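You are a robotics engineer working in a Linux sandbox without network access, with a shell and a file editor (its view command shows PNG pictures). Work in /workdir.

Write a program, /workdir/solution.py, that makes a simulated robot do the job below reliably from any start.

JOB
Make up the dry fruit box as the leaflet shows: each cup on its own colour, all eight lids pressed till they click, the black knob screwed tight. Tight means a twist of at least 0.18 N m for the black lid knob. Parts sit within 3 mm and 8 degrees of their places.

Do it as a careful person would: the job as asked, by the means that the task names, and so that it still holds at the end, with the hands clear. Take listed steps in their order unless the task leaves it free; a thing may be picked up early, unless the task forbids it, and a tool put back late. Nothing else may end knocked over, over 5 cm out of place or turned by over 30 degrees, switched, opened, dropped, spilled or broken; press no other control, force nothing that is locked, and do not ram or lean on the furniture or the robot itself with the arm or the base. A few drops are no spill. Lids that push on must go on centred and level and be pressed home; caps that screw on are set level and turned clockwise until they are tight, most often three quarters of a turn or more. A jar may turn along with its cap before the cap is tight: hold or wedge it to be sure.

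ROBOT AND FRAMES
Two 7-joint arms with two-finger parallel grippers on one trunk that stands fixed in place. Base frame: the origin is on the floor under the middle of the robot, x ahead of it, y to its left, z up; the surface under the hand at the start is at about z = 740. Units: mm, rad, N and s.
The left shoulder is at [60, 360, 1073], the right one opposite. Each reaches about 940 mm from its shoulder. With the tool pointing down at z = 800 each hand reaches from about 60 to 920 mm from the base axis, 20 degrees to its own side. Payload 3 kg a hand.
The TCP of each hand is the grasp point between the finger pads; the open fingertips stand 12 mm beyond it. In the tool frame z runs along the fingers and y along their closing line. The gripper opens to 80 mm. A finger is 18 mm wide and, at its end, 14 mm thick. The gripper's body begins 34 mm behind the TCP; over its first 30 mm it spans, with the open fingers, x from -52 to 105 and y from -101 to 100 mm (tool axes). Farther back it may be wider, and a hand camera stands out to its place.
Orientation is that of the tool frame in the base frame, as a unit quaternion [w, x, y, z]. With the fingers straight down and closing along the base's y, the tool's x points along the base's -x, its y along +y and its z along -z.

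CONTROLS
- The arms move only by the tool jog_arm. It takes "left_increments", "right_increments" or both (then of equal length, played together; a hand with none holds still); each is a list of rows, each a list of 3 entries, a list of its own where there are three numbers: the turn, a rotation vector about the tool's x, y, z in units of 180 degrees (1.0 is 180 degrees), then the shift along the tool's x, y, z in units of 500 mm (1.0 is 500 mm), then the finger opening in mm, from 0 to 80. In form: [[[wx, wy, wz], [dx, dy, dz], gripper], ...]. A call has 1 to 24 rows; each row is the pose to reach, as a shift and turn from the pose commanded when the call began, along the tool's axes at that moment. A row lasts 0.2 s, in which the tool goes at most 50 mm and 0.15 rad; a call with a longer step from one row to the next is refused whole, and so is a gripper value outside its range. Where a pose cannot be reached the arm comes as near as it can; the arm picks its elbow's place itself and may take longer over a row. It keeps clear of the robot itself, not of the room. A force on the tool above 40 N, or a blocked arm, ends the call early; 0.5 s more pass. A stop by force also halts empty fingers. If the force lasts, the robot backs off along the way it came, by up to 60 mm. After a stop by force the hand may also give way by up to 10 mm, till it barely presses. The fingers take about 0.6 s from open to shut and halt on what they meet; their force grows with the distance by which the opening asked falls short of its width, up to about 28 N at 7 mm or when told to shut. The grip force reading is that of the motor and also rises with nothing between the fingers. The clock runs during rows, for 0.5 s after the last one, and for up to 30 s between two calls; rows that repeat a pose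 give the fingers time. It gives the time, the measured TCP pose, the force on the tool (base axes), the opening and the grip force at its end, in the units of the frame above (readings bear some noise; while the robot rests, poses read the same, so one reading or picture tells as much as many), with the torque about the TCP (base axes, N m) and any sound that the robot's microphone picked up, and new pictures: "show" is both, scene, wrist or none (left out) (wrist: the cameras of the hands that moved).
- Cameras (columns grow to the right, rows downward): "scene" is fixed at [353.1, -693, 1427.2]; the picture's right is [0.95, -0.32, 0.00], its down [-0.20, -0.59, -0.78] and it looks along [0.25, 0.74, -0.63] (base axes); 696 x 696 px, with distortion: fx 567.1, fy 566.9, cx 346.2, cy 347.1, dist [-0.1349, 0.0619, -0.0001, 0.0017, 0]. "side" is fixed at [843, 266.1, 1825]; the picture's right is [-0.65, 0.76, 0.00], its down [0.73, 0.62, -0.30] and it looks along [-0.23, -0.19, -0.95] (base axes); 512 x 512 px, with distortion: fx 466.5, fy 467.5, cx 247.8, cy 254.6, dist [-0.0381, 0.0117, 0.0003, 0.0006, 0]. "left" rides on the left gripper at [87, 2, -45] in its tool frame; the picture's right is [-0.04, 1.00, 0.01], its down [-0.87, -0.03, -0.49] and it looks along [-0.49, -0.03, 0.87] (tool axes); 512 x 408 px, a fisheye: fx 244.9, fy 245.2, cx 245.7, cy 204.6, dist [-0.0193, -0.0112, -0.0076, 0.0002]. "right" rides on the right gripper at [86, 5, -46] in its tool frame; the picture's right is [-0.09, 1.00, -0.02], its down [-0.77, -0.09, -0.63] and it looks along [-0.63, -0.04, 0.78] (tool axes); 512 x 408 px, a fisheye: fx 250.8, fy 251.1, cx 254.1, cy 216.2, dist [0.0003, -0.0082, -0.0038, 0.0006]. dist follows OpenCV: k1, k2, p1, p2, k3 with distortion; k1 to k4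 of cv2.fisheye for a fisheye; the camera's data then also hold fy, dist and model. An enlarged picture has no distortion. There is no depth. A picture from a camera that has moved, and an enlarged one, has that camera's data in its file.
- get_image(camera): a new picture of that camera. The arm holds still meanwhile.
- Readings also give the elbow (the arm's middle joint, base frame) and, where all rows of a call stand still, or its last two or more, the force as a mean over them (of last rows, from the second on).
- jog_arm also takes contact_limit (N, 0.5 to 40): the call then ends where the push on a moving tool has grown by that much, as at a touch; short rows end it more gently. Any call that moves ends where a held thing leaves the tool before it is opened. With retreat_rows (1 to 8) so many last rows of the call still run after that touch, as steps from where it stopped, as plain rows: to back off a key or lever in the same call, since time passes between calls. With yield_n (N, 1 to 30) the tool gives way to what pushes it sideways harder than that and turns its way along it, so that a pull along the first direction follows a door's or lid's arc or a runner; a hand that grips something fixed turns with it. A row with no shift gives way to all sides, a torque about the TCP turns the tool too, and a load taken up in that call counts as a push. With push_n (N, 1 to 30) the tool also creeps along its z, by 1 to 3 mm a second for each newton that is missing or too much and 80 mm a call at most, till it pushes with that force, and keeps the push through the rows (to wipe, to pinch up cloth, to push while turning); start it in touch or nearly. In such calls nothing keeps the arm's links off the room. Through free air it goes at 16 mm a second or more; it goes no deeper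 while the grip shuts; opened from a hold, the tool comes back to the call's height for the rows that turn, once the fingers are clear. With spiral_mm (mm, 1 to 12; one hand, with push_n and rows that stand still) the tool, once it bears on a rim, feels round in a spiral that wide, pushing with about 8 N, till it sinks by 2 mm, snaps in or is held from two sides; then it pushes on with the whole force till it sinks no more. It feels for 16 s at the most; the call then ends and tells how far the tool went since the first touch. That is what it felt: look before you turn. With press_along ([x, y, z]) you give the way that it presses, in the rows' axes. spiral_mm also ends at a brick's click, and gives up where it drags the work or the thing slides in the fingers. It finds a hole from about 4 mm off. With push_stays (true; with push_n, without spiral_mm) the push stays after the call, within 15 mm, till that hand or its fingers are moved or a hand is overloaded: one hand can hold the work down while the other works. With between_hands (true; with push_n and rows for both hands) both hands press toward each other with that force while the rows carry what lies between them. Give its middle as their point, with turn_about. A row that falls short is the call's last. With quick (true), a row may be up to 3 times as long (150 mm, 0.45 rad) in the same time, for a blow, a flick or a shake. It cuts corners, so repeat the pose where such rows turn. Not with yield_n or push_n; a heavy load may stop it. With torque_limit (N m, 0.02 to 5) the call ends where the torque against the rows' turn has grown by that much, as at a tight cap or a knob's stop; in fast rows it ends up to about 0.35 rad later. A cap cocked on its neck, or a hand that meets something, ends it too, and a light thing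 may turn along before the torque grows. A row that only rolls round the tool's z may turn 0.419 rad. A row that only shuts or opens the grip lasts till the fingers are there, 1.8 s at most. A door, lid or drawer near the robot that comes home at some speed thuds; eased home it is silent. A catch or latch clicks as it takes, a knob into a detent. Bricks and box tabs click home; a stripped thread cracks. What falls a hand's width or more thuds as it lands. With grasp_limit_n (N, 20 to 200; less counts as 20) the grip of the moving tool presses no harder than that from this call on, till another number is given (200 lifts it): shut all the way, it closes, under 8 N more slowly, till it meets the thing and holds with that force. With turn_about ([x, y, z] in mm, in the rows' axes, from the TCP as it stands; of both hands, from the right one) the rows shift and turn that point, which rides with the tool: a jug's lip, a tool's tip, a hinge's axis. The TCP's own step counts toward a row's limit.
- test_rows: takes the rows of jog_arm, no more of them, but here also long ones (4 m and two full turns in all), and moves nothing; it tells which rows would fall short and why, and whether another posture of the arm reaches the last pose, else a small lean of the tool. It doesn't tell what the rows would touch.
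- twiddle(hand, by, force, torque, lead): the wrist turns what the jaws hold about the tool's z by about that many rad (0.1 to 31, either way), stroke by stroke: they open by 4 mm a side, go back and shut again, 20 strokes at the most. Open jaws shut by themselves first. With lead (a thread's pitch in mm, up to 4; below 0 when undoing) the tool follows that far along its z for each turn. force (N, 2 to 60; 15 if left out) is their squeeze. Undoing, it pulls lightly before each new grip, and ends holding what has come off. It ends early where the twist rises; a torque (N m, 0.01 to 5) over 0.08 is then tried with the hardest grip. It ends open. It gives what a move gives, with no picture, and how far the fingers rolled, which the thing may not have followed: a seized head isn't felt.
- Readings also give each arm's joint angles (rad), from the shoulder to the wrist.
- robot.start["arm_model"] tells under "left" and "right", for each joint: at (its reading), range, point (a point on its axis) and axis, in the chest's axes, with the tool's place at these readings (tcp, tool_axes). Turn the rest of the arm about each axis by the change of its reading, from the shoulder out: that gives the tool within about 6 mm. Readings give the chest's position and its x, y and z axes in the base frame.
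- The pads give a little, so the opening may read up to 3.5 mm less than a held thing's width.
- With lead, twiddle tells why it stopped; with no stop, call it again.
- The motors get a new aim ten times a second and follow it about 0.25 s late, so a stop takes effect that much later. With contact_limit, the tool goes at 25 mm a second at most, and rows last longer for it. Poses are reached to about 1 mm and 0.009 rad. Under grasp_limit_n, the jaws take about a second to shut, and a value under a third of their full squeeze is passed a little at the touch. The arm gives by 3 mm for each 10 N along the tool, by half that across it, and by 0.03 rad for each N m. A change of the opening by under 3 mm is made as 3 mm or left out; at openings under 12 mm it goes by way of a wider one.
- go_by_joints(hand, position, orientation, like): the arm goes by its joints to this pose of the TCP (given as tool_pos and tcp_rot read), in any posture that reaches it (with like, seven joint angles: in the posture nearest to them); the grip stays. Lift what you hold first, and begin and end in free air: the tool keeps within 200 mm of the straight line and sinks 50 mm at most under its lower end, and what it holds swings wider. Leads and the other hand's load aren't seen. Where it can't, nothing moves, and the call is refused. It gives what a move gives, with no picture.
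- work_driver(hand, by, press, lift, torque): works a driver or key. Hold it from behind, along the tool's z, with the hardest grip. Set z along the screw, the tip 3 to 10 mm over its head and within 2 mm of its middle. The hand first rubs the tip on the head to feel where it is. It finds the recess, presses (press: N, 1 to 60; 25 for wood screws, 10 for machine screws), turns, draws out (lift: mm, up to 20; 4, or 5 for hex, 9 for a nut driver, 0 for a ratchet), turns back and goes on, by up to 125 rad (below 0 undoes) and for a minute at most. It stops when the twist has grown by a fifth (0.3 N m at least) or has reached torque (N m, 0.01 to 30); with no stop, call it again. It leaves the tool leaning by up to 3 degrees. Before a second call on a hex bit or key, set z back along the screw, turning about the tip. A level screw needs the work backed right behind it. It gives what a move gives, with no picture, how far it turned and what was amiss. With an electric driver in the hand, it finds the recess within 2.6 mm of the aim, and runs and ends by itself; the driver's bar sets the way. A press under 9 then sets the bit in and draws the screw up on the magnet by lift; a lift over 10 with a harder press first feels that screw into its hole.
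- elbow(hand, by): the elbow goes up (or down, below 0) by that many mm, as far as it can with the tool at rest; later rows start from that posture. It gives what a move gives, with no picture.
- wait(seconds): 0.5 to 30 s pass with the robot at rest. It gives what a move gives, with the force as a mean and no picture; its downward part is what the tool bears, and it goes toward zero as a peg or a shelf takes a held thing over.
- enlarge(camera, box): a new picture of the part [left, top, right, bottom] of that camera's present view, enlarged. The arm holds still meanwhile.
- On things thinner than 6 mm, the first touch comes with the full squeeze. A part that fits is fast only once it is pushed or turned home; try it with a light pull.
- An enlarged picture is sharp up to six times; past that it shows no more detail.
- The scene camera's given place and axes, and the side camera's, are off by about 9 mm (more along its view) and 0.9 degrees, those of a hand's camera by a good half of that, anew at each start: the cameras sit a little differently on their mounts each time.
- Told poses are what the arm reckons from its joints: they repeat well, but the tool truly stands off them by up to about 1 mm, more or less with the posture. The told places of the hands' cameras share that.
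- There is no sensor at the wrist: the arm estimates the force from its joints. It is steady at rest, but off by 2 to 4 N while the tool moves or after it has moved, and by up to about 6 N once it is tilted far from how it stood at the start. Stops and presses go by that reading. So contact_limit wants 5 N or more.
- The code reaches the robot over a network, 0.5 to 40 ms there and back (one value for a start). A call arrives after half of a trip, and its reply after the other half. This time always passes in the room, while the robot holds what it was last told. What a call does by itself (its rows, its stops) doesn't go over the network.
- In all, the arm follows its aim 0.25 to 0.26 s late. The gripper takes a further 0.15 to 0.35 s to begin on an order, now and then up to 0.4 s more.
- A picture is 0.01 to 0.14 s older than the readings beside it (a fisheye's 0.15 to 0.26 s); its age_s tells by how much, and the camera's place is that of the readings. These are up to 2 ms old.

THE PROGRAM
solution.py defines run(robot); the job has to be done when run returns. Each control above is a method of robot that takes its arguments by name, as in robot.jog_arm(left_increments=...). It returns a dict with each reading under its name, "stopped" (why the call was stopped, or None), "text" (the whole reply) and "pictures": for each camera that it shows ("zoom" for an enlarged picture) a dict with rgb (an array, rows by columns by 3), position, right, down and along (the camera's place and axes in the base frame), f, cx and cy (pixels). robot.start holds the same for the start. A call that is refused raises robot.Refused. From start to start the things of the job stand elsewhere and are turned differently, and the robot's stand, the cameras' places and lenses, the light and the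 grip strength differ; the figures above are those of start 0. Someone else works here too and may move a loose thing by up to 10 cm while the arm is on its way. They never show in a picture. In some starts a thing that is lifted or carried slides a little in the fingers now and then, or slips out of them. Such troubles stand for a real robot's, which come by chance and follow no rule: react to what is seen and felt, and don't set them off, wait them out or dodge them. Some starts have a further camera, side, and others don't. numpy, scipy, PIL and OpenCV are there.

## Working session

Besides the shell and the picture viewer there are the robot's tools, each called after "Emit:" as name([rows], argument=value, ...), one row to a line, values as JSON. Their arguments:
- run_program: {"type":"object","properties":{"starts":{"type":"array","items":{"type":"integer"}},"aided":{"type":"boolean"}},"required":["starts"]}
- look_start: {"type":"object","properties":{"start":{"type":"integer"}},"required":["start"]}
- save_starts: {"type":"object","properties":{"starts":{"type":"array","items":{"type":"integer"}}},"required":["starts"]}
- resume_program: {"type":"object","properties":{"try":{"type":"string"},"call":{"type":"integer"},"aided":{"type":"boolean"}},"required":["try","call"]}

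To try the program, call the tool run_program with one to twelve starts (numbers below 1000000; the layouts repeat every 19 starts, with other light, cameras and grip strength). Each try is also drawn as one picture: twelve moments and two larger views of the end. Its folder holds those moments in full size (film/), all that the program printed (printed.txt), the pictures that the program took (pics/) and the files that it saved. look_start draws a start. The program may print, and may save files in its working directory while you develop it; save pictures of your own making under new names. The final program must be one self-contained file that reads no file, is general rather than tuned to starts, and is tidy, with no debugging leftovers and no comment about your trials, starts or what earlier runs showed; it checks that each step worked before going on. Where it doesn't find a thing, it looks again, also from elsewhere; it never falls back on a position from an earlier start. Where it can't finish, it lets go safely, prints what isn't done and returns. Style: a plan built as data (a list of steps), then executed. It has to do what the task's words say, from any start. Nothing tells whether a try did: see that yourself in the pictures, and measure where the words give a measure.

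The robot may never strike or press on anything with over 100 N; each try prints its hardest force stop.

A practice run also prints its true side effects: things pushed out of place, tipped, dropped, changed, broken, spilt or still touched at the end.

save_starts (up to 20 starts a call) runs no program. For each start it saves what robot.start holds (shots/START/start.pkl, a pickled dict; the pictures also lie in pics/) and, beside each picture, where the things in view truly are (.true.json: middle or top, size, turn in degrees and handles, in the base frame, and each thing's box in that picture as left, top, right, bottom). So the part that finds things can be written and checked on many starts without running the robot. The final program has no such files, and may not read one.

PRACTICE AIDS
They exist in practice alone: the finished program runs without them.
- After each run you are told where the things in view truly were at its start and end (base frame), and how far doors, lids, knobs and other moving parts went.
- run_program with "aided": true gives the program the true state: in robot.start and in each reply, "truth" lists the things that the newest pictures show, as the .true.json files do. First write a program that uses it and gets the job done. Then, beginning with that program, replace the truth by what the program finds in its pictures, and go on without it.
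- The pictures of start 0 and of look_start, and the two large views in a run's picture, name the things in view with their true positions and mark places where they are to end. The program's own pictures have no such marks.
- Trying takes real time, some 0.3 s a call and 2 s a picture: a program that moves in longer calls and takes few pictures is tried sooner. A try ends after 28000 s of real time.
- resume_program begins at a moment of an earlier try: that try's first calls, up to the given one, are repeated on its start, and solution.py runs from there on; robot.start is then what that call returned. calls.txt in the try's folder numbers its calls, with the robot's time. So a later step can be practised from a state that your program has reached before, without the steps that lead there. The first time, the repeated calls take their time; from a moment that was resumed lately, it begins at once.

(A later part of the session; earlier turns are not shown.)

```bash
cd /workdir; cat src/c_view.py src/d_fit.py
```

```text
# ---------------------------------------------------------------- pictures

HUES = {"red": (358, 14), "orange": (22, 13), "yellow": (47, 15), "green": (132, 28), "blue": (216, 28), "purple": (270, 28)}
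COLOURS = (*HUES, "white")


def told_pose(picture):
    axes = np.column_stack([picture["right"], picture["down"], picture["along"]])
    return pose(picture["position"], Rotation.from_matrix(axes).as_matrix())


def sample(image, uv):
    uv = np.asarray(uv, np.float32)
    return cv2.remap(image, uv[..., 0], uv[..., 1], cv2.INTER_LINEAR, borderMode=cv2.BORDER_REPLICATE)


def hsv(rgb):
    """Hue in degrees, saturation and value from 0 to 1."""
    rgb = np.asarray(rgb, np.float32)
    return np.moveaxis(cv2.cvtColor(rgb.reshape(-1, 1, 3) / 255, cv2.COLOR_RGB2HSV).reshape(rgb.shape), -1, 0)


def hue_gap(hue, colour):
    """How far a hue lies from a colour's, in widths of that colour's band."""
    middle, width = HUES[colour]
    return ((hue - middle + 180) % 360 - 180) / width


def likeness(rgb):
    """How well the pixels match each of COLOURS, from 0 to 1."""
    hue, saturation, value = hsv(rgb)
    vivid = np.clip((saturation - .25) / .2, 0, 1) * np.clip(value / .1, 0, 1)
    tints = [vivid * np.exp(-hue_gap(hue, colour) ** 2) for colour in HUES]
    return np.array(tints + [np.clip((.4 - saturation) / .2, 0, 1) * np.clip((value - .25) / .3, 0, 1)], np.float32)


class View:
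    """A picture from a hand camera, with that camera's place."""

    def __init__(self, picture, arm, told=None):
        self.arm, self.rgb = arm, picture["rgb"]
        self.told = told_pose(picture) if told is None else told
        self.focal = np.array([picture["f"], picture.get("fy", picture["f"])])
        self.middle = np.array([picture["cx"], picture["cy"]])
        self.fisheye = picture["dist"] if picture.get("model") == "fisheye" else None
        self.smooth = cv2.GaussianBlur(self.rgb.astype(np.float32), (0, 0), .9)
        grain = np.median(np.linalg.norm(np.diff(self.smooth[::4], axis=1), axis=-1))
        self.faintest = max(2.5, 3.5 * grain)
        self.opening = arm.width
        self.held = None    # a thing in the fingers that hides what is behind it

    @property
    def T(self):
        return self.told @ self.arm.mount_error

    def project(self, points, T=None):
        T = self.T if T is None else T
        local = (np.asarray(points, float) - T[:3, 3]) @ T[:3, :3]
        if self.fisheye is None:
            scale = 1 / np.maximum(local[..., 2], 1.)
        else:
            radius = np.hypot(local[..., 0], local[..., 1]) + 1e-9
            angle = np.minimum(np.arctan2(radius, local[..., 2]), 1.4)
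            scale = angle * np.polyval([*self.fisheye[::-1], 1], angle ** 2) / radius
        return local[..., :2] * scale[..., None] * self.focal + self.middle

    def holds(self, uv, margin=3):
        inside = ((uv > margin) & (uv < np.array(self.rgb.shape[1::-1]) - 1 - margin)).all(-1)
        if self.fisheye is not None:
            inside &= np.linalg.norm((uv - self.middle) / self.focal, axis=-1) < 1.
        return inside

    def behind_fingers(self, points):
        to_tool = self.arm.mount @ np.linalg.inv(self.told)
        eye = carried(to_tool, self.T[:3, 3])
        rays = carried(to_tool, points) - eye
        hidden = np.zeros(points.shape[:-1], bool)
        for x in (-10., 0., 10.):
            share = (x - eye[0]) / np.minimum(rays[..., 0], -1e-6)
            _, y, z = np.moveaxis(eye + rays * share[..., None], -1, 0)
            out = np.abs(y) - self.opening / 2
            hidden |= (share < 1) & (z < TIP + 1) & (out > -1) & (out < 17 + np.clip(-z, 0, 15))
        return hidden

    def plan(self, centre, half, step):
        """The picture laid on the level plane through centre: colours, points, and which are seen."""
        offsets = np.arange(-half, half + step, step)
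        x, y = np.meshgrid(offsets, offsets)
        points = centre + np.stack([x, y, 0 * x], -1)
        uv = self.project(points)
        return sample(self.smooth, uv), points, self.holds(uv)


# ---------------------------------------------------------------- fitting shapes to pictures

def crosses(points, eye, solids, behind=False):
    """Which lines from the eye to the points (or on behind them) pass through one of the cylinders."""
    rays = eye - points
    rise = np.where(np.abs(rays[:, 2]) < 1e-6, 1e-6, rays[:, 2])
    crossed = np.zeros(len(points), bool)
    for x, y, radius, low, high in solids:
        shares = [(z - points[:, 2]) / rise for z in (low + .3, high - .3)]
        enter, leave = np.sort(np.clip(shares, -1 if behind else 0, 1), 0)
        start = points[:, :2] - [x, y]
        nearest = np.clip(-(start * rays[:, :2]).sum(1) / ((rays[:, :2] ** 2).sum(1) + 1e-9), enter, leave)
        crossed |= (enter < leave) & (np.linalg.norm(start + nearest[:, None] * rays[:, :2], axis=1) < radius - .3)
    return crossed


@dataclass(frozen=True)
class Shape:
    """The edges of a part at scale 1, with the origin in the middle of its foot."""
    rings: tuple            # (x, y, radius, height)
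    solids: tuple = ()      # (x, y, radius, low, high): cylinders that hide what is behind them
    flanks: tuple = ()      # (radius, low, high): cylinders whose side lines show
    mouth: tuple = ()       # (radius, height): an opening through which all below it is seen
    smooth: bool = False    # only its silhouette shows

    def outline(self, eye):
        """Points on the edges that show from eye, and the edges' directions there."""
        points, along = [], []
        for x, y, radius, height in self.rings:
            angles = turns(int(np.clip(2.2 * radius, 16, 100)))
            points.append(radius * heading(angles) + [x, y, height])
            along.append(heading(angles + np.pi / 2))
        for radius, low, high in self.flanks:
            if norm(eye[:2]) > max(1.5 * radius, .3 * abs(eye[2])):
                heights = np.arange(low + 1, high, 2.5)[:, None]
                for side in (-1, 1):
                    angle = np.arctan2(eye[1], eye[0]) + side * np.arccos(radius / norm(eye[:2]))
                    points.append(radius * heading(angle) + heights * UP)
                    along.append(np.ones_like(heights) * UP)
        points, along = np.vstack(points), np.vstack(along)
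        shows = ~crosses(points, eye, self.solids, self.smooth)
        if self.mouth:
            radius, height = self.mouth
            crossing = points + (eye - points) * ((height - points[:, 2]) / (eye[2] - points[:, 2]))[:, None]
            shows &= (points[:, 2] > height - 3) | (np.linalg.norm(crossing[:, :2], axis=1) < radius)
        return points[shows], along[shows]


@dataclass(eq=False)
class Thing:
    kind: str
    shape: Shape
    T: np.ndarray
    scale: float
    colour: str = ""        # of cups alone
    tint: tuple = ()        # its colour as the camera saw it
    match: float = 0.       # the share of its outline that was last found in the pictures
    snags: tuple = ()       # closing lines along which the fingers failed to take it

    @property
    def part(self):
        return self.kind, self.colour

    @property
    def foot(self):
        return self.T[:3, 3]

    @property
    def axis(self):
        return self.T[:3, 2]

    @property
    def tilt(self):
        return float(np.arccos(np.clip(self.T[2, 2], -1, 1)))

    @property
    def hub(self):
        """The point of its axis at the height of its first ring."""
        return self.point(self.shape.rings[0][3])

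    def point(self, height):
        return self.foot + self.axis * height * self.scale

    def local(self, points):
        return carried(np.linalg.inv(self.T), points) / self.scale

    def turned_to(self, axis):
        return replace(self, T=pose(self.hub, rot(swing(self.axis, axis))) @ shifted(self.T, -self.hub))

    def moved(self, by):
        return replace(self, T=shifted(self.T, by))

    def along_sight(self, view, rises):
        """The thing as it would lie higher or lower on the same line of sight."""
        ray = view.T[:3, 3] - self.hub
        return [self.moved(ray * rise / ray[2]) for rise in rises]

    def trace(self, view):
        """Its outline in a view: the shape's points, their pixels, the normals there, pixels per mm."""
        eye = view.T[:3, 3]
        points, along = self.shape.outline(self.local(eye))
        room = carried(self.T, points * self.scale)
        uv = view.project(room)
        tangent = view.project(room + along @ self.T[:3, :3].T) - uv
        length = np.linalg.norm(tangent, axis=1) + 1e-9
        normal = np.stack([tangent[:, 1], -tangent[:, 0]], 1) / length[:, None]
        keep = view.holds(uv) & ~view.behind_fingers(room)
        if view.held:
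            solids = [(0, 0, radius + 1.5, -1, top + 1) for radius, top in KINDS[view.held.kind].bulk]
            keep &= ~crosses(view.held.local(room), view.held.local(eye), solids)
        return points[keep], uv[keep], normal[keep], float(np.max(length[keep], initial=.1))


def slopes_across(view, uv, normal, span):
    """How fast the colour changes along each normal, at offsets of up to span pixels."""
    offsets = np.arange(-span - 1, span + 1.01, .5)
    across = uv[:, None] + normal[:, None] * offsets[:, None]
    tangent = normal[:, None, ::-1] * [1, -1]
    profile = sum(sample(view.smooth, across + k * tangent) for k in (-1.5, 0, 1.5)) / 3
    slope = np.linalg.norm(profile[:, 2:] - profile[:, :-2], axis=-1)
    return slope[:, :-2], slope[:, 1:-1], slope[:, 2:], offsets[2:-2]


def find_edges(thing, view, reach):
    """Seeks the edge near each outline point, up to reach (mm) across it."""
    points, uv, normal, density = thing.trace(view)
    if len(points) < 8:
        return (view, points[:0], uv[:0], normal[:0]), np.zeros(0, bool)
    span = float(np.clip(reach * density, 1.5, 30))
    before, at, after, offsets = slopes_across(view, uv, normal, span)
    worth = (at >= before) * (at > after) * np.minimum(at, 30) * np.exp(-(offsets / span) ** 2)
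    best = np.arange(len(uv)), worth.argmax(1)
    bend = np.minimum(before[best] - 2 * at[best] + after[best], -1e-6)
    offset = offsets[best[1]] + .25 * (before[best] - after[best]) / bend
    found = (worth[best] > 0) & (at[best] > view.faintest)
    close = found & (np.abs(offset) < max(.8, .5 * density))
    return (view, points[found], (uv + normal * offset[:, None])[found], normal[found]), close


def slide(thing, view, reach):
    """Shifts the thing level, by up to reach (mm), to where most edges lie under its outline."""
    points, uv, normal, density = thing.trace(view)
    if len(points) < 20:
        return replace(thing, match=0.)
    grid = np.linspace(-reach, reach, 13)
    shifts = np.array([(x, y, 0) for x in grid for y in grid])
    middle = thing.hub
    moves = (view.project(middle + shifts) - view.project(middle)) @ normal.T
    before, at, after, offsets = slopes_across(view, uv, normal, np.abs(moves).max() + 1)
    crests = ((at >= before) * (at > after) * at ** 2 / (at ** 2 + (2 * view.faintest) ** 2)).astype(np.float32)
    width = 2 * int(max(1, density * reach / 6)) + 1
    crests = cv2.blur(cv2.dilate(crests, np.ones((1, width))), (width, 1))
    columns = np.clip(np.round((moves - offsets[0]) * 2).astype(int), 0, len(offsets) - 1)
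    scores = crests[np.arange(len(uv)), columns].mean(1)
    return replace(thing, T=shifted(thing.T, shifts[scores.argmax()]), match=float(scores.max()))


def leeway(shift=0., rise=0., tilt=0., turn=0 * UP, scale=0., mount=0.):
    """The ways in which a fit may change a thing, a row for each, as long as it may be expected to be off."""
    ways = np.diag([shift, shift, rise, tilt, tilt, 0., scale, *[mount * 5] * 3, *[mount * .01] * 3])
    ways[5, 3:6] = turn
    return ways[ways.any(1)]


def fit(thing, views, slack, reaches=(2.5, 1.8, 1.2, 1.), marks=None):
    """The thing moved so that its outline lies on the edges in the views.

    marks are matches to begin with. With leeway for the mount, the camera's is corrected too.
    """
    values, units = np.zeros(len(slack)), np.eye(len(slack))
    arm = views[0].arm
    mount, pivot = arm.mount_error, thing.hub

    def state(amounts):
        x = amounts @ slack
        T = pose(pivot + x[:3], rot(x[3:6])) @ shifted(thing.T, -pivot)
        arm.mount_error = mount @ pose(x[7:10], rot(x[10:13]))
        return replace(thing, T=T, scale=thing.scale + x[6])

    def misses(amounts, matches):
        moved = state(amounts)
        return np.concatenate([((view.project(carried(moved.T, points * moved.scale)) - uv) * normal).sum(1)
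                               for view, points, uv, normal in matches])

    for reach in ([None] * 2 if marks else []) + list(reaches):
        matches = marks if reach is None else [find_edges(state(values), view, reach)[0] for view in views]
        miss = misses(values, matches)
        if len(miss) < 12:
            break
        slopes = np.stack([misses(values + step, matches) - miss for step in units * 1e-3], 1) * 1e3
        change = 0 * values
        for _ in range(5):
            left = miss + slopes @ change
            weighted = slopes.T * .3 / (1 + (left / max(.5, 2 * np.median(np.abs(left)))) ** 2)
            change = -np.linalg.solve(weighted @ slopes + units, weighted @ miss + values)
        values += change
    result = state(values)
    result.match = agreement(result, views)
    return result


def agreement(thing, views):
    close = np.concatenate([find_edges(thing, view, 1.6)[1] for view in views])
    return float(close.sum() / max(len(close), 30))


def settle(thing, view, slack, others=(), reach=8.):
    """The best fit near the thing's place; one of the other guesses has to fit clearly better."""
    thorough = thing.shape.smooth
    others = sorted((slide(guess, view, reach) for guess in others), key=lambda guess: -guess.match)
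    guesses = [slide(thing, view, reach)] + others[:None if thorough else 5]
    reaches = (5, 4, 3) * thorough + (2.5, 1.8, 1.2, 1.)
    fits = [fit(slide(guess, view, min(reach, 3.)), [view], slack, reaches) for guess in guesses]
    return max(fits, key=lambda found: found.match + .04 * (found is fits[0]) - .15 * (found.tilt > 2))


def leanings(tilt, count):
    """Directions all round at a tilt from the vertical."""
    return list(UP * np.cos(tilt) + heading(turns(count)) * np.sin(tilt))
```

```bash
cd /workdir; cat src/e_parts.py src/f_bench.py
```

```text
# ---------------------------------------------------------------- the parts (mm, at scale 1)

SEAT_PITCH = 61.65
SEATS = np.vstack([[0, 0, 0], SEAT_PITCH * heading(turns(6))])
SEAT_DISC = 20.7        # radius of a seat's coloured disc
BOX_FLOOR = 3.          # the seats' height over the board
BOX_RADIUS = 96.2
BOX_RIM = 56.           # over the seats
COVER_ON_BOX = 48.5     # the window lid's foot over the seats
WASHER = 12.6           # the collar's place over the window lid's foot
STUD = 33.              # the stud's tip over the window lid's foot
THREAD = 6.5            # how far the knob sinks as it is screwed on
LEAD = 1.25             # the thread's pitch
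BOARD = 12.             # the board's thickness


@dataclass(frozen=True)
class Kind:
    shape: Shape
    bulk: tuple             # (radius, top): cylinders that enclose it
    width: float            # where the fingers take it
    hold: tuple             # the heights between which they take it
    level: float            # its foot over the seats when it is set in its place


KINDS = {
    "cup": Kind(Shape(rings=((0, 0, 21.5, 33.5), (0, 0, 26.5, 32.5), (0, 0, 26.5, 1.5)),
                      solids=((0, 0, 26.5, 1.5, 32.5),), flanks=((26.5, 2, 32),)),
                bulk=((26.5, 33.5),), width=53., hold=(16.5, 33.5), level=1.1),
    "lid": Kind(Shape(rings=((0, 0, 29.5, 8.5), (0, 0, 25.5, 8.5), (0, 0, 6.6, 23)),
                      solids=((0, 0, 7, 8.5, 23),), flanks=((7, 9, 22),)),
                bulk=((29.5, 8.5), (7, 24)), width=14., hold=(10, 24), level=28.2),
    "cover": Kind(Shape(rings=((0, 0, 81, 11), (0, 0, 99.6, 10.4), (0, 0, 12, WASHER)),
                        solids=((0, 0, 5, WASHER, STUD),), flanks=((5, 14, 25),)),
                  bulk=((100, 11), (5, STUD)), width=10., hold=(14.2, 28), level=COVER_ON_BOX),
    "collar": Kind(Shape(rings=((0, 0, 17, 9), (0, 0, 6.45, 12), (0, 0, 17, 0)),
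                         solids=((0, 0, 17, 0, 9),), flanks=((17, 1, 8),)),
                   bulk=((17, 12),), width=34., hold=(1.5, 9), level=COVER_ON_BOX + WASHER),
    "knob": Kind(Shape(rings=((0, 0, 17, 15.7), (0, 0, 17, 27.8), (0, 0, 10.2, 0), (0, 0, 12.5, 32)),
                       solids=((0, 0, 17, 15.7, 27.8), (0, 0, 10.2, 0, 16.5), (0, 0, 12.5, 27, 32), (0, 0, 15, 27, 30)),
                       flanks=((17, 15.7, 27.8), (10.2, 0, 13)), smooth=True),
                 bulk=((17, 32),), width=34., hold=(14.5, 29), level=COVER_ON_BOX + STUD - 1.7 - THREAD),
}


def box_shape(filling, covered=False):
    """The box with what its seats hold so far: None, "cup" or "lid" for each."""
    def rings_of(kind, x=0, y=0):
        return [(x, y, radius, KINDS[kind].level + height) for _, _, radius, height in KINDS[kind].shape.rings[:2]]

    if covered:
        return Shape(tuple(rings_of("cover")))
    rings, solids = [(0, 0, BOX_RADIUS, BOX_RIM)], []
    for (x, y, _), content in zip(SEATS, filling):
        if content:
            rings += rings_of(content, x, y)
            solids += [(x, y, radius - .5, 0, KINDS[content].level + top - 1) for radius, top in KINDS[content].bulk]
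        else:
            rings.append((x, y, SEAT_DISC, 0))
    return Shape(tuple(rings), tuple(solids), mouth=(BOX_RADIUS - 3, BOX_RIM))


def girth(thing):
    return KINDS[thing.kind].bulk[0][0] * thing.scale


def overlaps(thing, others):
    return any(norm((thing.hub - other.hub)[:2]) < girth(other) + 5 for other in others)


def underside(thing):
    """Points round the lower and upper edge of the thing's widest part."""
    radius, top = KINDS[thing.kind].bulk[0]
    ring = radius * heading(turns(16))
    return carried(thing.T, np.vstack([ring, ring + UP * top]) * thing.scale)


def lowest(thing):
    return underside(thing)[:, 2].min()


# ---------------------------------------------------------------- finding things

def spot_seats(view, centre, half):
    """Finds the ring of coloured seats: a score of up to 7, each seat's middle, and its colour."""
    step = 3.
    rgb, points, seen = view.plan(centre, half, step)
    tints = likeness(rgb) * seen
    discs = np.array([cv2.blur(tint, (11, 11)) for tint in tints])
    best = (-1.,)
    for yaw in np.linspace(-np.pi / 6, np.pi / 6, 12, endpoint=False):
        cells = np.round(SEATS @ rot(UP * yaw).T / step).astype(int)
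        under = np.array([np.roll(discs, (-j, -i), (1, 2)) for i, j, _ in cells])
        score = np.minimum(under.max(0).sum(0), under.max(1).sum(0))
        j, i = np.unravel_index(score.argmax(), score.shape)
        if score[j, i] > best[0]:
            best = score[j, i], points[j, i] + cells * step, under[:, :, j, i]
    score, middles, table = best
    colours = linear_sum_assignment(-table)[1]
    for middle, colour in zip(middles, colours):
        for _ in range(3):
            weights = tints[colour] ** 2 * (np.linalg.norm(points - middle, axis=-1) < 27)
            middle += np.tensordot(weights, points - middle, 2) / (weights.sum() + 1e-3)
    return score, middles, [COLOURS[colour] for colour in colours]


def disc_mean(image, radius):
    size = 2 * int(round(radius)) + 1
    kernel = cv2.getStructuringElement(cv2.MORPH_ELLIPSE, (size, size)).astype(np.float32)
    return cv2.filter2D(np.asarray(image, np.float32), -1, kernel / kernel.sum())


def blackness(rgb):
    return np.clip((26 - np.ptp(rgb, axis=-1)) / 14, 0, 1) * np.clip((125 - rgb.max(-1)) / 50, 0, 1)


def ring_score(rgb, seen, radii):
    """For each pixel, the share of the rings round it (radii in pixels) on which an edge lies."""
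    dy, dx = np.gradient(rgb, axis=(0, 1))
    power = (dx ** 2 + dy ** 2).sum(-1) + 1e-6
    score = np.zeros(seen.shape, np.float32)
    angles = turns(32)[:16]
    for angle in angles:
        c, s = np.cos(angle), np.sin(angle)
        along = ((c * dx + s * dy) ** 2).sum(-1)
        edge = cv2.dilate((seen * (along / power) ** 4 * along / (along + 25)).astype(np.float32), np.ones((2, 2)))
        for radius in (*radii, *-np.array(radii)):
            score += np.roll(edge, (round(radius * s), round(radius * c)), (0, 1))
    return score / (2 * len(radii) * len(angles))


def tint_of(thing, view):
    """The middle colour of the thing's top face, between its first two rings."""
    (*_, inner, low), (*_, outer, high) = thing.shape.rings[:2]
    ring = (inner + outer) / 2 * heading(turns(40)) + UP * (low + high) / 2
    if thing.kind == "knob":
        ring *= [.55, .55, 1.25]
    return np.median(sample(view.smooth, view.project(carried(thing.T, ring * thing.scale))[None])[0], 0)


def unlike(rgb, colour):
    """How far a tint is from a named colour; under 1 it may pass for it."""
    hue, saturation, _ = hsv(rgb)
    if colour == "white":
        return saturation / .3
    return np.hypot(hue_gap(hue, colour) / 1.8, .25 / max(saturation, .01))


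class Bench:
    """What is known of the box, the loose parts and their surroundings."""

    GOOD = {"cup": .68, "lid": .68, "cover": .6, "collar": .58, "knob": .7}

    def __init__(self, arms, wanted):
        self.arms = arms
        self.box = None
        self.board = 755.       # the height of the board that the parts lie on; a guess till the box is measured
        self.frame = None       # the box's first pose, which tells how the board lies
        self.seat_colours = []
        self.done = []          # (kind, seat) of the parts that are in their places
        self.loose = []
        self.wanted = Counter(wanted)
        self.area, self.back = None, np.inf

    @property
    def scale(self):
        return self.box.scale

    def part(self, kind, T):
        return Thing(kind, KINDS[kind].shape, T, self.scale)

    def place_of(self, kind, seat):
        """A part as it sits when it is in its place."""
        foot = SEATS[self.seat_colours.index(seat) if seat else 0] + UP * KINDS[kind].level
        return replace(self.part(kind, pose(carried(self.box.T, foot * self.scale))), colour=seat if kind == "cup" else "")

    def on_board(self, thing):
        return thing.moved(UP * (self.board - lowest(thing)))

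    def in_place(self, thing, seat):
        off = thing.foot - self.place_of(thing.kind, seat).foot
        return norm(off[:2]) < 4.5 and abs(off[2]) < 4 and thing.tilt < .1

    @property
    def fitted(self):
        return [self.place_of(*part) for part in self.done]

    @property
    def covered(self):
        return ("cover", "") in self.done

    def use(self, arm):
        for other in self.arms:
            if other is not arm:
                other.park()
        return arm

    def nearest_arms(self, point):
        return sorted(self.arms, key=lambda arm: norm(arm.shoulder - point))

    def viewpoints(self, arm, target, distances, slants, rays=(.45,)):
        """Reachable poses from which the hand's camera has the target in view."""
        for distance, slant, ray, yaw in itertools.product(distances, slants, rays, turns(12)):
            for side in turns(8 if slant else 1):
                back = UP * np.cos(slant) + heading(side) * np.sin(slant)
                axes = tool_axes(yaw)
                axes = rot(swing(axes @ [-np.sin(ray), 0, np.cos(ray)], -back)) @ axes
                T = pose(target + distance * back - axes @ arm.mount[:3, 3], axes)
                ahead, _, above = T[:3, 3] - target
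                if axes[2, 2] < -.82 and above > 140 + 2 * max(ahead, 0) and arm.strain(T) < .6:
                    yield T

    def look_down(self, target, height=340., radius=165., arm=None, slants=(0., .2, .4, .6)):
        """An enlarged picture of a place from as straight above it as an arm can get."""
        for slant, arm in itertools.product(slants, [arm] if arm else self.nearest_arms(target)):
            poses = list(self.viewpoints(arm, target, [height], [slant]))
            if poses:
                goal = min(poses, key=lambda T: arm.strain(T) + .2 * abs(arm.posture(T)[1] - arm.roll))
                self.use(arm).move(at_height(arm.aim, max(arm.aim[2, 3], self.board + 150)), goal, opening=WIDE, rest=1)
                return arm.look(target, radius) if radius else arm.look()
        raise Trouble("no arm can look at a place that it has to see")

    # -- the box and the cameras

    def find_box(self):
        for x, y in ((640, 90), (640, -150), (620, 300), (480, 0), (780, 0)):
            target = np.array([x, y, self.board])
            score, middles, colours = spot_seats(self.look_down(target, 400, None), target, 330)
            print('box score', score)  #dev
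            if score > 4.5:
                break
        else:
            raise Trouble("the box is not to be seen")
        self.seat_colours = colours
        x, y, _ = middles[1] - middles[4]
        guess = Thing("box", Shape(box_shape([None] * 7).rings[1:], mouth=(BOX_RADIUS - 3, BOX_RIM)),
                      pose(middles.mean(0), rot(UP * np.arctan2(y, x))), 1.)
        self.box = guess
        sights = {arm: self.circle_box(arm) for arm in self.arms}
        fits = [fit(guess, views, leeway(20, 15, 0, .2 * UP, .08, 1), (5, 4, 3, 2, 1.5, 1), marks) for views, marks in sights.values()]
        print([(f.foot.round(1), round(f.scale, 4), round(f.match, 2)) for f in fits])  #dev
        if min(box.match for box in fits) < .5:
            raise Trouble("the pictures of the box do not agree")
        scale, z = np.mean([(box.scale, box.foot[2]) for box in fits], 0)
        for box, (views, _) in zip(fits, sights.values()):
            self.box = fit(replace(box, T=at_height(box.T, z), scale=scale), views, leeway(5, turn=.05 * UP, mount=1), (4, 3, 2, 1, 1))
            print(self.box.foot, self.box.match, views[0].arm.mount_error[:3, 3])  #dev
        self.board, self.frame = z - BOX_FLOOR * scale, self.box.T

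    def track_box(self, view, others=()):
        """Measures the box anew, with what it holds by now; tells whether it was seen."""
        filling = [next((kind for kind in ("lid", "cup") if (kind, seat) in self.done), None) for seat in self.seat_colours]
        box = replace(self.box, shape=box_shape(filling, self.covered))
        others = [replace(box, T=T) for T in (*others, *(box.T @ pose(0, rot(UP * yaw)) for yaw in (-.1, -.05, .05, .1)))]
        seen = settle(box, view, leeway(10, 1.5, turn=.1 * UP), others)
        print('track box', (seen.foot - box.foot).round(1), round(np.degrees(bearing(seen.T[:, 0]) - bearing(box.T[:, 0])), 1), round(seen.match, 2))  #dev
        if seen.match > .5 and abs(seen.foot[2] - BOX_FLOOR - self.board) < 5:
            self.box = seen
        return self.box is seen

    def refind_box(self):
        """Looks for the box from above, where it is no longer seen at its place."""
        for offset in ([0, 0, 0], [-60, 90, 0], [-60, -90, 0]):
            view = self.look_down(self.box.point(BOX_RIM) + offset, 340, 200)
            rgb, points, seen = view.plan(self.box.point(BOX_RIM), 260, 2.)
            score = ring_score(rgb, seen, [(81 if self.covered else BOX_RADIUS) * self.scale / 2])
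            peaks = score == cv2.dilate(score, np.ones((11, 11)))
            middles = points[peaks][np.argsort(-score[peaks])[:4]] - UP * BOX_RIM * self.scale
            yaws = np.linspace(-.5, .5, 21)
            if self.track_box(view, [pose(foot, self.box.T[:3, :3] @ rot(UP * yaw)) for foot in middles for yaw in yaws]):
                self.track_box(view)
                return
        raise Trouble("the box is not to be seen")

    def circle_box(self, arm):
        """Pictures of the box from poses as unlike as can be, which tell how the camera is mounted."""
        centre = self.box.foot
        poses = list(self.viewpoints(arm, centre, (205, 270, 370), (0, .28, .55), (.15, .6)))
        if len(poses) < 6:
            raise Trouble("an arm cannot look into the box")
        traits = np.array([[*T[:3, 0], *3 * T[:3, 2], norm((T @ arm.mount)[:3, 3] - centre) / 80] for T in poses])
        chosen = [int(traits[:, -1].argmin())]
        while len(chosen) < 6:
            chosen.append(int(np.linalg.norm(traits[:, None] - traits[chosen], axis=-1).min(1).argmax()))
        views, marks = [], []
        for T in sorted((poses[i] for i in chosen), key=lambda T: -arm.posture(T)[1]):
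            self.use(arm).move(T, rest=1)
            view = arm.look(centre + UP * 15, 115)
            score, middles, colours = spot_seats(view, centre, 150)
            print('cal', round(score, 1), round(norm(view.T[:3, 3] - centre)))  #dev
            if score > 4:
                seats = SEATS[[self.seat_colours.index(colour) for colour in colours]]
                views.append(view)
                marks += [(view, seats, view.project(middles), np.tile(normal, (7, 1))) for normal in np.eye(2)]
        if len(views) < 4:
            raise Trouble("the box is hidden from a hand's camera")
        return views, marks

    # -- the loose parts

    def candidates(self, kind, view, centre, half):
        """Guesses at things of this kind that stand on the level plane round centre, the likeliest first."""
        step, rings = 2., KINDS[kind].shape.rings
        hub = UP * rings[0][3] * self.scale
        rgb, points, seen = view.plan(centre + hub, half, step)
        radii = [ring[2] * self.scale / step for ring in rings[:2]]
        if kind == "knob":
            black = blackness(rgb) * seen
            score = disc_mean(black, .8 * radii[0]) - .8 * disc_mean(black, 2 * radii[0]) + .15
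        else:
            score = ring_score(rgb, seen, radii)
            if kind == "collar":
                score *= np.clip(5 * disc_mean(likeness(rgb)[COLOURS.index("yellow")], radii[0]), 0, 1)
        score = cv2.GaussianBlur(score, (0, 0), .8)
        peaks = (score == cv2.dilate(score, np.ones((15, 15)))) & (score > .36)
        return [self.part(kind, pose(point - hub)) for point in points[peaks][np.argsort(-score[peaks])]]

    def examine(self, guess, view):
        """The thing as this view shows it near the guess, or None if it is not there."""
        if guess.kind == "knob":
            axes, slack, reach = [UP, -UP] + leanings(1.4, 18), leeway(15, 8, .3, .3), 12.
        else:
            axes, slack, reach = [UP] + leanings(.22, 8) + leanings(.45, 8), leeway(15, 6, .4), 8.
        others = [guess.turned_to(axis) for axis in axes] + guess.along_sight(view, (-8, -4, 4, 8))
        thing = settle(guess, view, slack, others, reach)
        level = settle(thing.turned_to(UP), view, leeway(15, 6), reach=5.)
        if level.match > thing.match - (.15 if thing.tilt * girth(thing) < 3 else .03):
            thing = level
        thing.tint = tint = tint_of(thing, view)
        colours = ["yellow"] if thing.kind == "collar" else [thing.colour] if thing.colour else COLOURS
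        looks_right = {"knob": blackness(tint) > .3, "lid": hsv(tint)[1] < .45 or self.in_box(thing.hub),
                       "cover": True}.get(thing.kind, any(unlike(tint, colour) < 1 for colour in colours))
        lies_low = -BOARD - (18 if thing.shape.smooth else 8) < lowest(thing) - self.board < (90 if self.in_box(thing.hub, girth(thing)) else 10)
        rim = view.project(thing.hub + girth(thing) * heading(turns(12)))
        whole = view.holds(rim).mean() > (.4 if thing.kind == "cover" else .9)
        print('    ex', thing.kind, thing.colour, thing.foot.round(1), round(np.degrees(thing.tilt)), round(thing.match, 2), tint.round(), looks_right, lies_low, whole)  #dev
        return thing if thing.match > self.GOOD[thing.kind] and looks_right and lies_low and whole else None

    def in_box(self, point, margin=5.):
        return norm((point - self.box.foot)[:2]) < BOX_RADIUS * self.scale + margin

    def on_table(self, point):
        ahead, aside, _ = carried(np.linalg.inv(self.frame), point)
        return ahead < 300 and abs(aside) < 680 and not self.in_box(point)

    def scan(self, view, centre, half):
        """Looks for parts on the table; of those seen now and before, the clearest are kept."""
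        found = list(self.loose)
        for kind in ("cover", "cup", "lid", "collar", "knob"):
            misses = 0
            for guess in self.candidates(kind, view, np.array([*centre[:2], self.board - 3]), half):
                if misses < 8 and self.on_table(guess.hub) and not overlaps(guess, [thing for thing in found if thing.match > .88]):
                    thing = self.examine(guess, view)
                    found += [thing] if thing else []
                    misses += not thing
        self.loose = []
        for thing in sorted(found, key=lambda thing: -thing.match - girth(thing) / 100):
            if (thing.kind == "cup" or thing.part in self.lacking()) and not overlaps(thing, self.loose):
                self.loose.append(thing)
        self.name_cups()

    def name_cups(self):
        """Shares out the wanted colours among the loose cups, so that a colour cast cannot swap two of them."""
        cups = [thing for thing in self.loose if thing.kind == "cup"]
        colours = [colour for kind, colour in self.wanted if kind == "cup"]
        gaps = np.array([unlike(cup.tint, colour) for cup in cups for colour in colours]).reshape(len(cups), len(colours))
        costs = np.where(gaps < 1, gaps ** 2 - 3 * np.array([cup.match for cup in cups])[:, None], 9)
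        self.loose = [thing for thing in self.loose if thing not in cups]
        for i, j in zip(*linear_sum_assignment(costs)):
            if gaps[i, j] < 1:
                cups[i].colour = colours[j]
                self.loose.append(cups[i])

    def search_box(self):
        """Looks for lost parts that have fallen into the box or onto it."""
        view = self.look_down(self.box.point(BOX_RIM), 230, 135)
        for part in self.lacking():
            known = [thing for thing in self.fitted if thing.kind == part[0]]

            def is_new(thing):
                return not any(norm(thing.along_sight(view, [other.hub[2] - thing.hub[2]])[0].hub - other.hub) < 8 for other in known)

            guesses = [guess for level in range(0, 80, 11) for guess in
                       list(filter(is_new, self.candidates(part[0], view, self.box.point(level), 140 + KINDS[part[0]].bulk[0][0])))[:4]]
            seen = [self.examine(replace(guess, colour=part[1]), view) for guess in guesses]
            seen = [thing for thing in seen if thing and is_new(thing)]
            self.loose += sorted(seen, key=lambda thing: -thing.match)[:1]

    def lacking(self):
        return self.wanted - Counter(thing.part for thing in self.loose)

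    def survey(self, near=None, least=0):
        """Looks over the table, from more and more places while a wanted thing is not found."""
        places = [(-30, y) for y in (-330, -120, 120, 350)]
        places += [(x, y) for y in (480, 240, 0, -240, -480, -640) for x in (-160, 70)]
        targets = [carried(self.frame, [x, y, 0]) for x, y in places]
        if near is not None:
            targets = [np.array([*near[:2], self.board])] + sorted(targets, key=lambda target: norm(target - near))
        for count, target in enumerate(targets):
            if count < least or self.lacking():
                with suppress(Trouble):
                    self.scan(self.look_down(target), target, 280)
                    if count == least and self.lacking():
                        self.search_box()

    def true_up(self, arm):
        """Finds the wrist's axis in its camera's view, by rolling the hand over a part."""
        things = [thing for thing in self.loose if thing.kind in ("cup", "lid") and thing.tilt < .01]
        things.sort(key=lambda thing: abs(norm(thing.foot - arm.shoulder) - 600) + 2 * self.depth(thing.foot))
        for thing in things[:4]:
            views, marks = [], []
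            for roll, height in ((1.2, 165), (1.2, 95), (-.1, 95), (-1.4, 95), (-2.7, 95), (-1.9, 165)):
                axes = tool_axes(bearing(thing.foot - arm.shoulder) + arm.sign * roll)
                self.travel(arm, pose([*thing.foot[:2], self.board + height], axes))
                view = arm.look(thing.hub, 48)
                seen = settle(thing, view, leeway(15, 6))
                print('roll', seen.foot.round(1), round(seen.match, 2))  #dev
                if seen.match < .65:
                    break
                views.append(view)
                marks.append(find_edges(seen, view, 1.)[0])
            else:
                before = arm.mount_error
                seen = fit(thing, views, leeway(5, 1, mount=.5), (1.2, 1), marks)
                print('trued', seen.foot.round(1), round(seen.match, 2), arm.mount_error[:3, 3].round(1), [fit(seen, [v], leeway(15, 6)).foot.round(1).tolist() for v in views])  #dev
                if seen.match > .65:
                    return
                arm.mount_error = before
        raise Trouble("the pictures from a hand do not agree")

    # -- room to move

    def mark_out(self):
        """Notes where the board surely is, and the line behind which the leaflet and other things stand."""
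        rim = self.box.foot + 80 * heading(turns(12))
        level = [thing.foot for thing in self.loose if thing.tilt < .01 and thing.foot[2] > self.board - 5]
        self.area = cv2.convexHull(np.vstack([rim, *level])[:, :2].astype(np.float32))
        self.back = BOX_RADIUS + 25
        for thing in self.loose:
            self.make_room(thing)

    def make_room(self, thing):
        """Where a part lies, the leaflet is not; one that is off the board may lie right against it."""
        self.back = max(self.back, self.depth(thing.hub) + girth(thing) + (15 if lowest(thing) > self.board - 6 else 2))

    def depth(self, points):
        """How far behind the box's first place the points lie."""
        return (points - self.frame[:3, 3]) @ self.frame[:3, 0]

    def backdrop(self, points):
        """How high the leaflet may stand at these places."""
        return self.board - BOARD + (self.depth(points) - self.back) / .6

    def travel(self, arm, goal, held=None):
        """Takes the hand to a pose, over all that stands on the table but no higher than it has to."""
        points = np.vstack(hand_points(arm.width))
        if held:
            points = np.vstack([points, carried(np.linalg.inv(arm.T), underside(held))])
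        top = self.box.foot[2] + self.scale * (BOX_RIM + (28 if self.covered else 0))
        path = [arm.aim] + arm.between(arm.aim, goal, 30 if held else 44, .13)
        heights = []
        for T in path:
            room = carried(T, points)
            over_box = np.linalg.norm((room - self.box.foot)[:, :2], axis=1) < BOX_RADIUS * self.scale + 25
            floor = np.maximum(np.where(over_box, top, self.board + 36), self.backdrop(room)) + 12
            heights.append(T[2, 3] + np.max(floor - room[:, 2]))
        heights = maximum_filter1d(heights, 3)
        heights = np.minimum(np.maximum.accumulate(heights), np.maximum.accumulate(heights[::-1])[::-1])
        if not held:
            heights = np.maximum(heights, [T[2, 3] for T in path])
        reply = self.use(arm).move(*map(at_height, path, heights), goal, opening=None if held else WIDE, rest=1)
        if reply["stopped"] or norm((arm.T - goal)[:3, 3]) > 8:
            raise Trouble(f"the {arm.side} hand did not get to where it was sent: {reply['stopped'] or 'out of reach'}")
```

```bash
cd /workdir; cat src/g_plan.py
```

```text
# ---------------------------------------------------------------- planning how to take and put a part

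HOVER = 62.         # the hand's height over a part while it looks at it
DETOUR = 3.         # what it costs to put a part down and take it anew
AWKWARD = 18.       # a cost that makes a wider search worth while
# The hand cannot turn a part over by quite a right angle without touching the board. A part taken at
# the first pitch is put down as if held at the second, and settles by the difference.
EASED = {1.22: 1., 2.2: 1.95, 2.78: 2.53}


@dataclass(frozen=True)
class Grip:
    pitch: float    # the fingers' lean against the part's axis
    shift: float    # how far that axis lies off the middle of the pads
    short: float    # by how much the fingers stop short of a full hold

    @property
    def cost(self):
        return 4 * min(abs(self.pitch), .5) ** 2 + (self.shift / 5) ** 4 + .2 * self.short

    @property
    def eased(self):
        return replace(self, pitch=np.sign(self.pitch) * EASED.get(abs(self.pitch), abs(self.pitch)))

    def tool(self, thing, yaw, cant=0.):
        """The tool's pose on the thing; yaw counts round the thing's axis, and a cant will tip the thing as it is gripped."""
        low, high = np.array(KINDS[thing.kind].hold) * thing.scale
        height, depth = (low + high + self.short * np.cos(self.pitch)) / 2, (high - low - self.short) / 2
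        if thing.kind in ("lid", "cover", "collar") and abs(self.pitch) < 1:
            height = low + depth * np.cos(self.pitch) + 9 * abs(np.sin(self.pitch)) + 23 * abs(cant)
        axes = rot(swing(UP, thing.axis)) @ rot(heading(yaw) * cant) @ tool_axes(yaw, self.pitch)
        return pose(thing.foot + thing.axis * height - axes @ [self.shift, 0, TIP - depth], axes)


@dataclass
class Stance:
    """A way for a hand to stand at a thing."""
    cost: float
    thing: Thing
    T: np.ndarray
    gap: float      # the room that is left round the fingers


@dataclass
class Route:
    cost: float
    arm: Arm = None
    take: Stance = None
    put: Stance = None
    grip: Grip = None


def way_out(T):
    """The direction nearest to up in which open fingers leave what is between them."""
    return unit(UP - T[2, 1] * T[:3, 1])


class Planner:
    """Chooses the arm, the grip and, where one reach will not do, a place to put the part down on the way."""

    def __init__(self, bench, thing, thorough=False):
        self.bench, self.thing = bench, thing
        self.cants = (0, .08, -.08, .16, -.16) if thorough else (0,)
        others = [other for other in bench.loose + bench.fitted if other is not thing]
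        self.obstacles = np.array([(0, 0, 0, 0)] + [
            (*other.point(top / 2)[:2], other.scale * (radius + top / 2 * np.sin(other.tilt)),
             max(other.point(top)[2], other.foot[2]) + radius * np.sin(other.tilt))
            for other in others for radius, top in KINDS[other.kind].bulk])
        pitches = (.12, .25, .42) + (.33, .6, .8) * thorough + (np.pi / 2, *EASED, *EASED.values()) * (thing.tilt > .7)
        shifts = (0, 2.5, -2.5, 4.5, -4.5) if thing.kind == "cup" and thing.tilt < .7 else (0,)
        depths = {"cup": (0, 3, 6), "knob": (0, 2.5, 5)}.get(thing.kind, (0,))
        self.grips = [Grip(*values) for values in itertools.product((0, *pitches, *-np.array(pitches)), shifts, depths)]

    def gaps(self, thing, T, opening):
        """The room left between the fingers and other things, between them and the box's wall, and round the hand's body."""
        bench = self.bench
        fingers, body = (carried(T, points) for points in hand_points(opening))
        if fingers[:, 2].min() < lowest(thing) + .5:
            return np.full(3, -np.inf)
        points = np.vstack([fingers, body])
        beside = np.linalg.norm(points[:, None, :2] - self.obstacles[:, :2], axis=-1) - self.obstacles[:, 2]
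        things = np.maximum(beside, 3 * (points[:, 2:] - self.obstacles[:, 3])).min(1)
        things = np.minimum(things, (points[:, 2] - bench.backdrop(points)) / 2)
        local = bench.box.local(points)
        outside = (np.hypot(local[:, 0], local[:, 1]) - BOX_RADIUS) * (-1 if bench.in_box(thing.hub) else 1)
        wall = np.maximum(outside - 1.2, local[:, 2] - BOX_RIM)
        radius, top = KINDS[thing.kind].bulk[0]
        local = thing.local(body)
        own = np.maximum(np.hypot(local[:, 0], local[:, 1]) - radius, np.abs(local[:, 2] - top / 2) - top / 2)
        floor = body[:, 2].min() - min(bench.board, lowest(thing) + 4)
        count = len(fingers)
        room = min(things[count:].min(), wall[count:].min(), own.min(), floor + 2) - 3
        return np.array([things[:count].min(), wall[:count].min(), room])

    def stances(self, thing, grips):
        """The best stance at the thing for each arm and grip that has one."""
        seat = thing.kind == "cup" and self.bench.in_box(thing.hub)
        first = bearing(thing.axis if thing.tilt > .01 else thing.foot - self.bench.box.foot)
        yaws = first + np.concatenate([turns(24)] + [turns(2) + off for off in (-.17, -.1, -.05, .05, .1, .17) if seat])
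        cants = self.cants if thing is self.thing else (0,)
        opening = KINDS[thing.kind].width * thing.scale + (3 if seat else 8)

        @lru_cache(maxsize=None)
        def options(arm, pitch):
            """The yaws and cants that the arm can take, the easiest first."""
            found = []
            for yaw, cant in itertools.product(yaws, cants) if norm(thing.hub - arm.shoulder) < 1000 else ():
                T = Grip(pitch, 0, 0).tool(thing, yaw, cant)
                if T[2, 2] < -.35 and abs(T[2, 1]) < .2:
                    strain = max(arm.strain(T), arm.strain(shifted(T, UP * HOVER)))
                    lean = 4 * (1 + T[2, 2]) + 8 * abs(T[2, 1]) + (girth(thing) * cant) ** 2 / 6
                    snags = sum(6 * (T[:3, 1] @ line) ** 6 for line in thing.snags)
                    found.append((strain + lean + snags + .15 * (1 + T[0, 0]), yaw, cant))
            return sorted(found)

        table = {}
        for arm, grip in itertools.product(self.bench.arms, grips):
            best = Stance(np.inf, thing, None, 0)
            for cost, yaw, cant in options(arm, grip.pitch):
                if cost >= best.cost:
                    break
                T = grip.tool(thing, yaw, cant)
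                gaps = self.gaps(thing, T, opening)
                cost += np.sum((np.maximum(5 - gaps, 0) / 3) ** 2) * (1 - grip.short / 20)
                if cost < best.cost and np.all(gaps > [-8 if seat else -2.5, -2, 0]):
                    best = Stance(cost, thing, T, gaps[:2].min())
            if best.cost < np.inf:
                table[arm, grip] = best
        return table

    def resting_places(self):
        """The thing as it could be put down on free parts of the board, where both arms reach it best."""
        bench, thing = self.bench, self.thing
        blocks = np.vstack([self.obstacles[:, :3], [*bench.box.foot[:2], BOX_RADIUS * bench.scale + 10]])
        spots = []
        for x, y in itertools.product(range(300, 800, 12), range(-400, 450, 12)):
            room = (np.hypot(blocks[:, 0] - x, blocks[:, 1] - y) - blocks[:, 2]).min() - girth(thing)
            if room > 12 and cv2.pointPolygonTest(bench.area, (x, y), True) > 18:
                spots.append((np.hypot(x - 430, y) - 4 * min(room, 110 if thing.tilt > .7 else 40), x, y))
        chosen = []
        for _, x, y in sorted(spots):
            if len(chosen) < 5 and all(np.hypot(x - a, y - b) > 70 for a, b in chosen):
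                chosen.append((x, y))
        axes = [UP] + leanings(np.pi / 2, 4) * (thing.tilt > .7)
        return [bench.on_board(replace(thing, T=pose([x, y, 0]), snags=()).turned_to(axis)) for x, y in chosen for axis in axes]

    @staticmethod
    def join(takes, puts):
        routes = [Route(take.cost + put.cost + grip.cost + extra, arm, take, put, grip) for (arm, grip), take in takes.items()
                  for extra, put in enumerate((puts.get((arm, grip)), puts.get((arm, grip.eased)))) if put]
        return min(routes, key=lambda route: route.cost, default=Route(np.inf))

    def route(self, goal):
        """The first leg of the best way to bring the thing to the goal."""
        takes = self.stances(self.thing, self.grips)
        puts = self.stances(goal, [grip for grip in self.grips if abs(grip.pitch) < (.01 if goal.kind == "knob" else .5)])
        best = self.join(takes, puts)
        least = min((put.cost + grip.cost for (_, grip), put in puts.items()), default=np.inf)
        if best.cost > least + DETOUR:
            stops = [self.stances(place, self.grips) for place in self.resting_places()]
            hops = np.array([[self.join(stop, other).cost + DETOUR for other in stops] for stop in stops])
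            rests = np.array([self.join(stop, puts).cost for stop in stops])
            for _ in stops[:2]:
                rests = np.minimum(rests, (hops + rests).min(1))
            for stop, rest in zip(stops, rests):
                leg = self.join(takes, stop)
                best = min(best, replace(leg, cost=leg.cost + DETOUR + rest), key=lambda route: route.cost)
        return best
```

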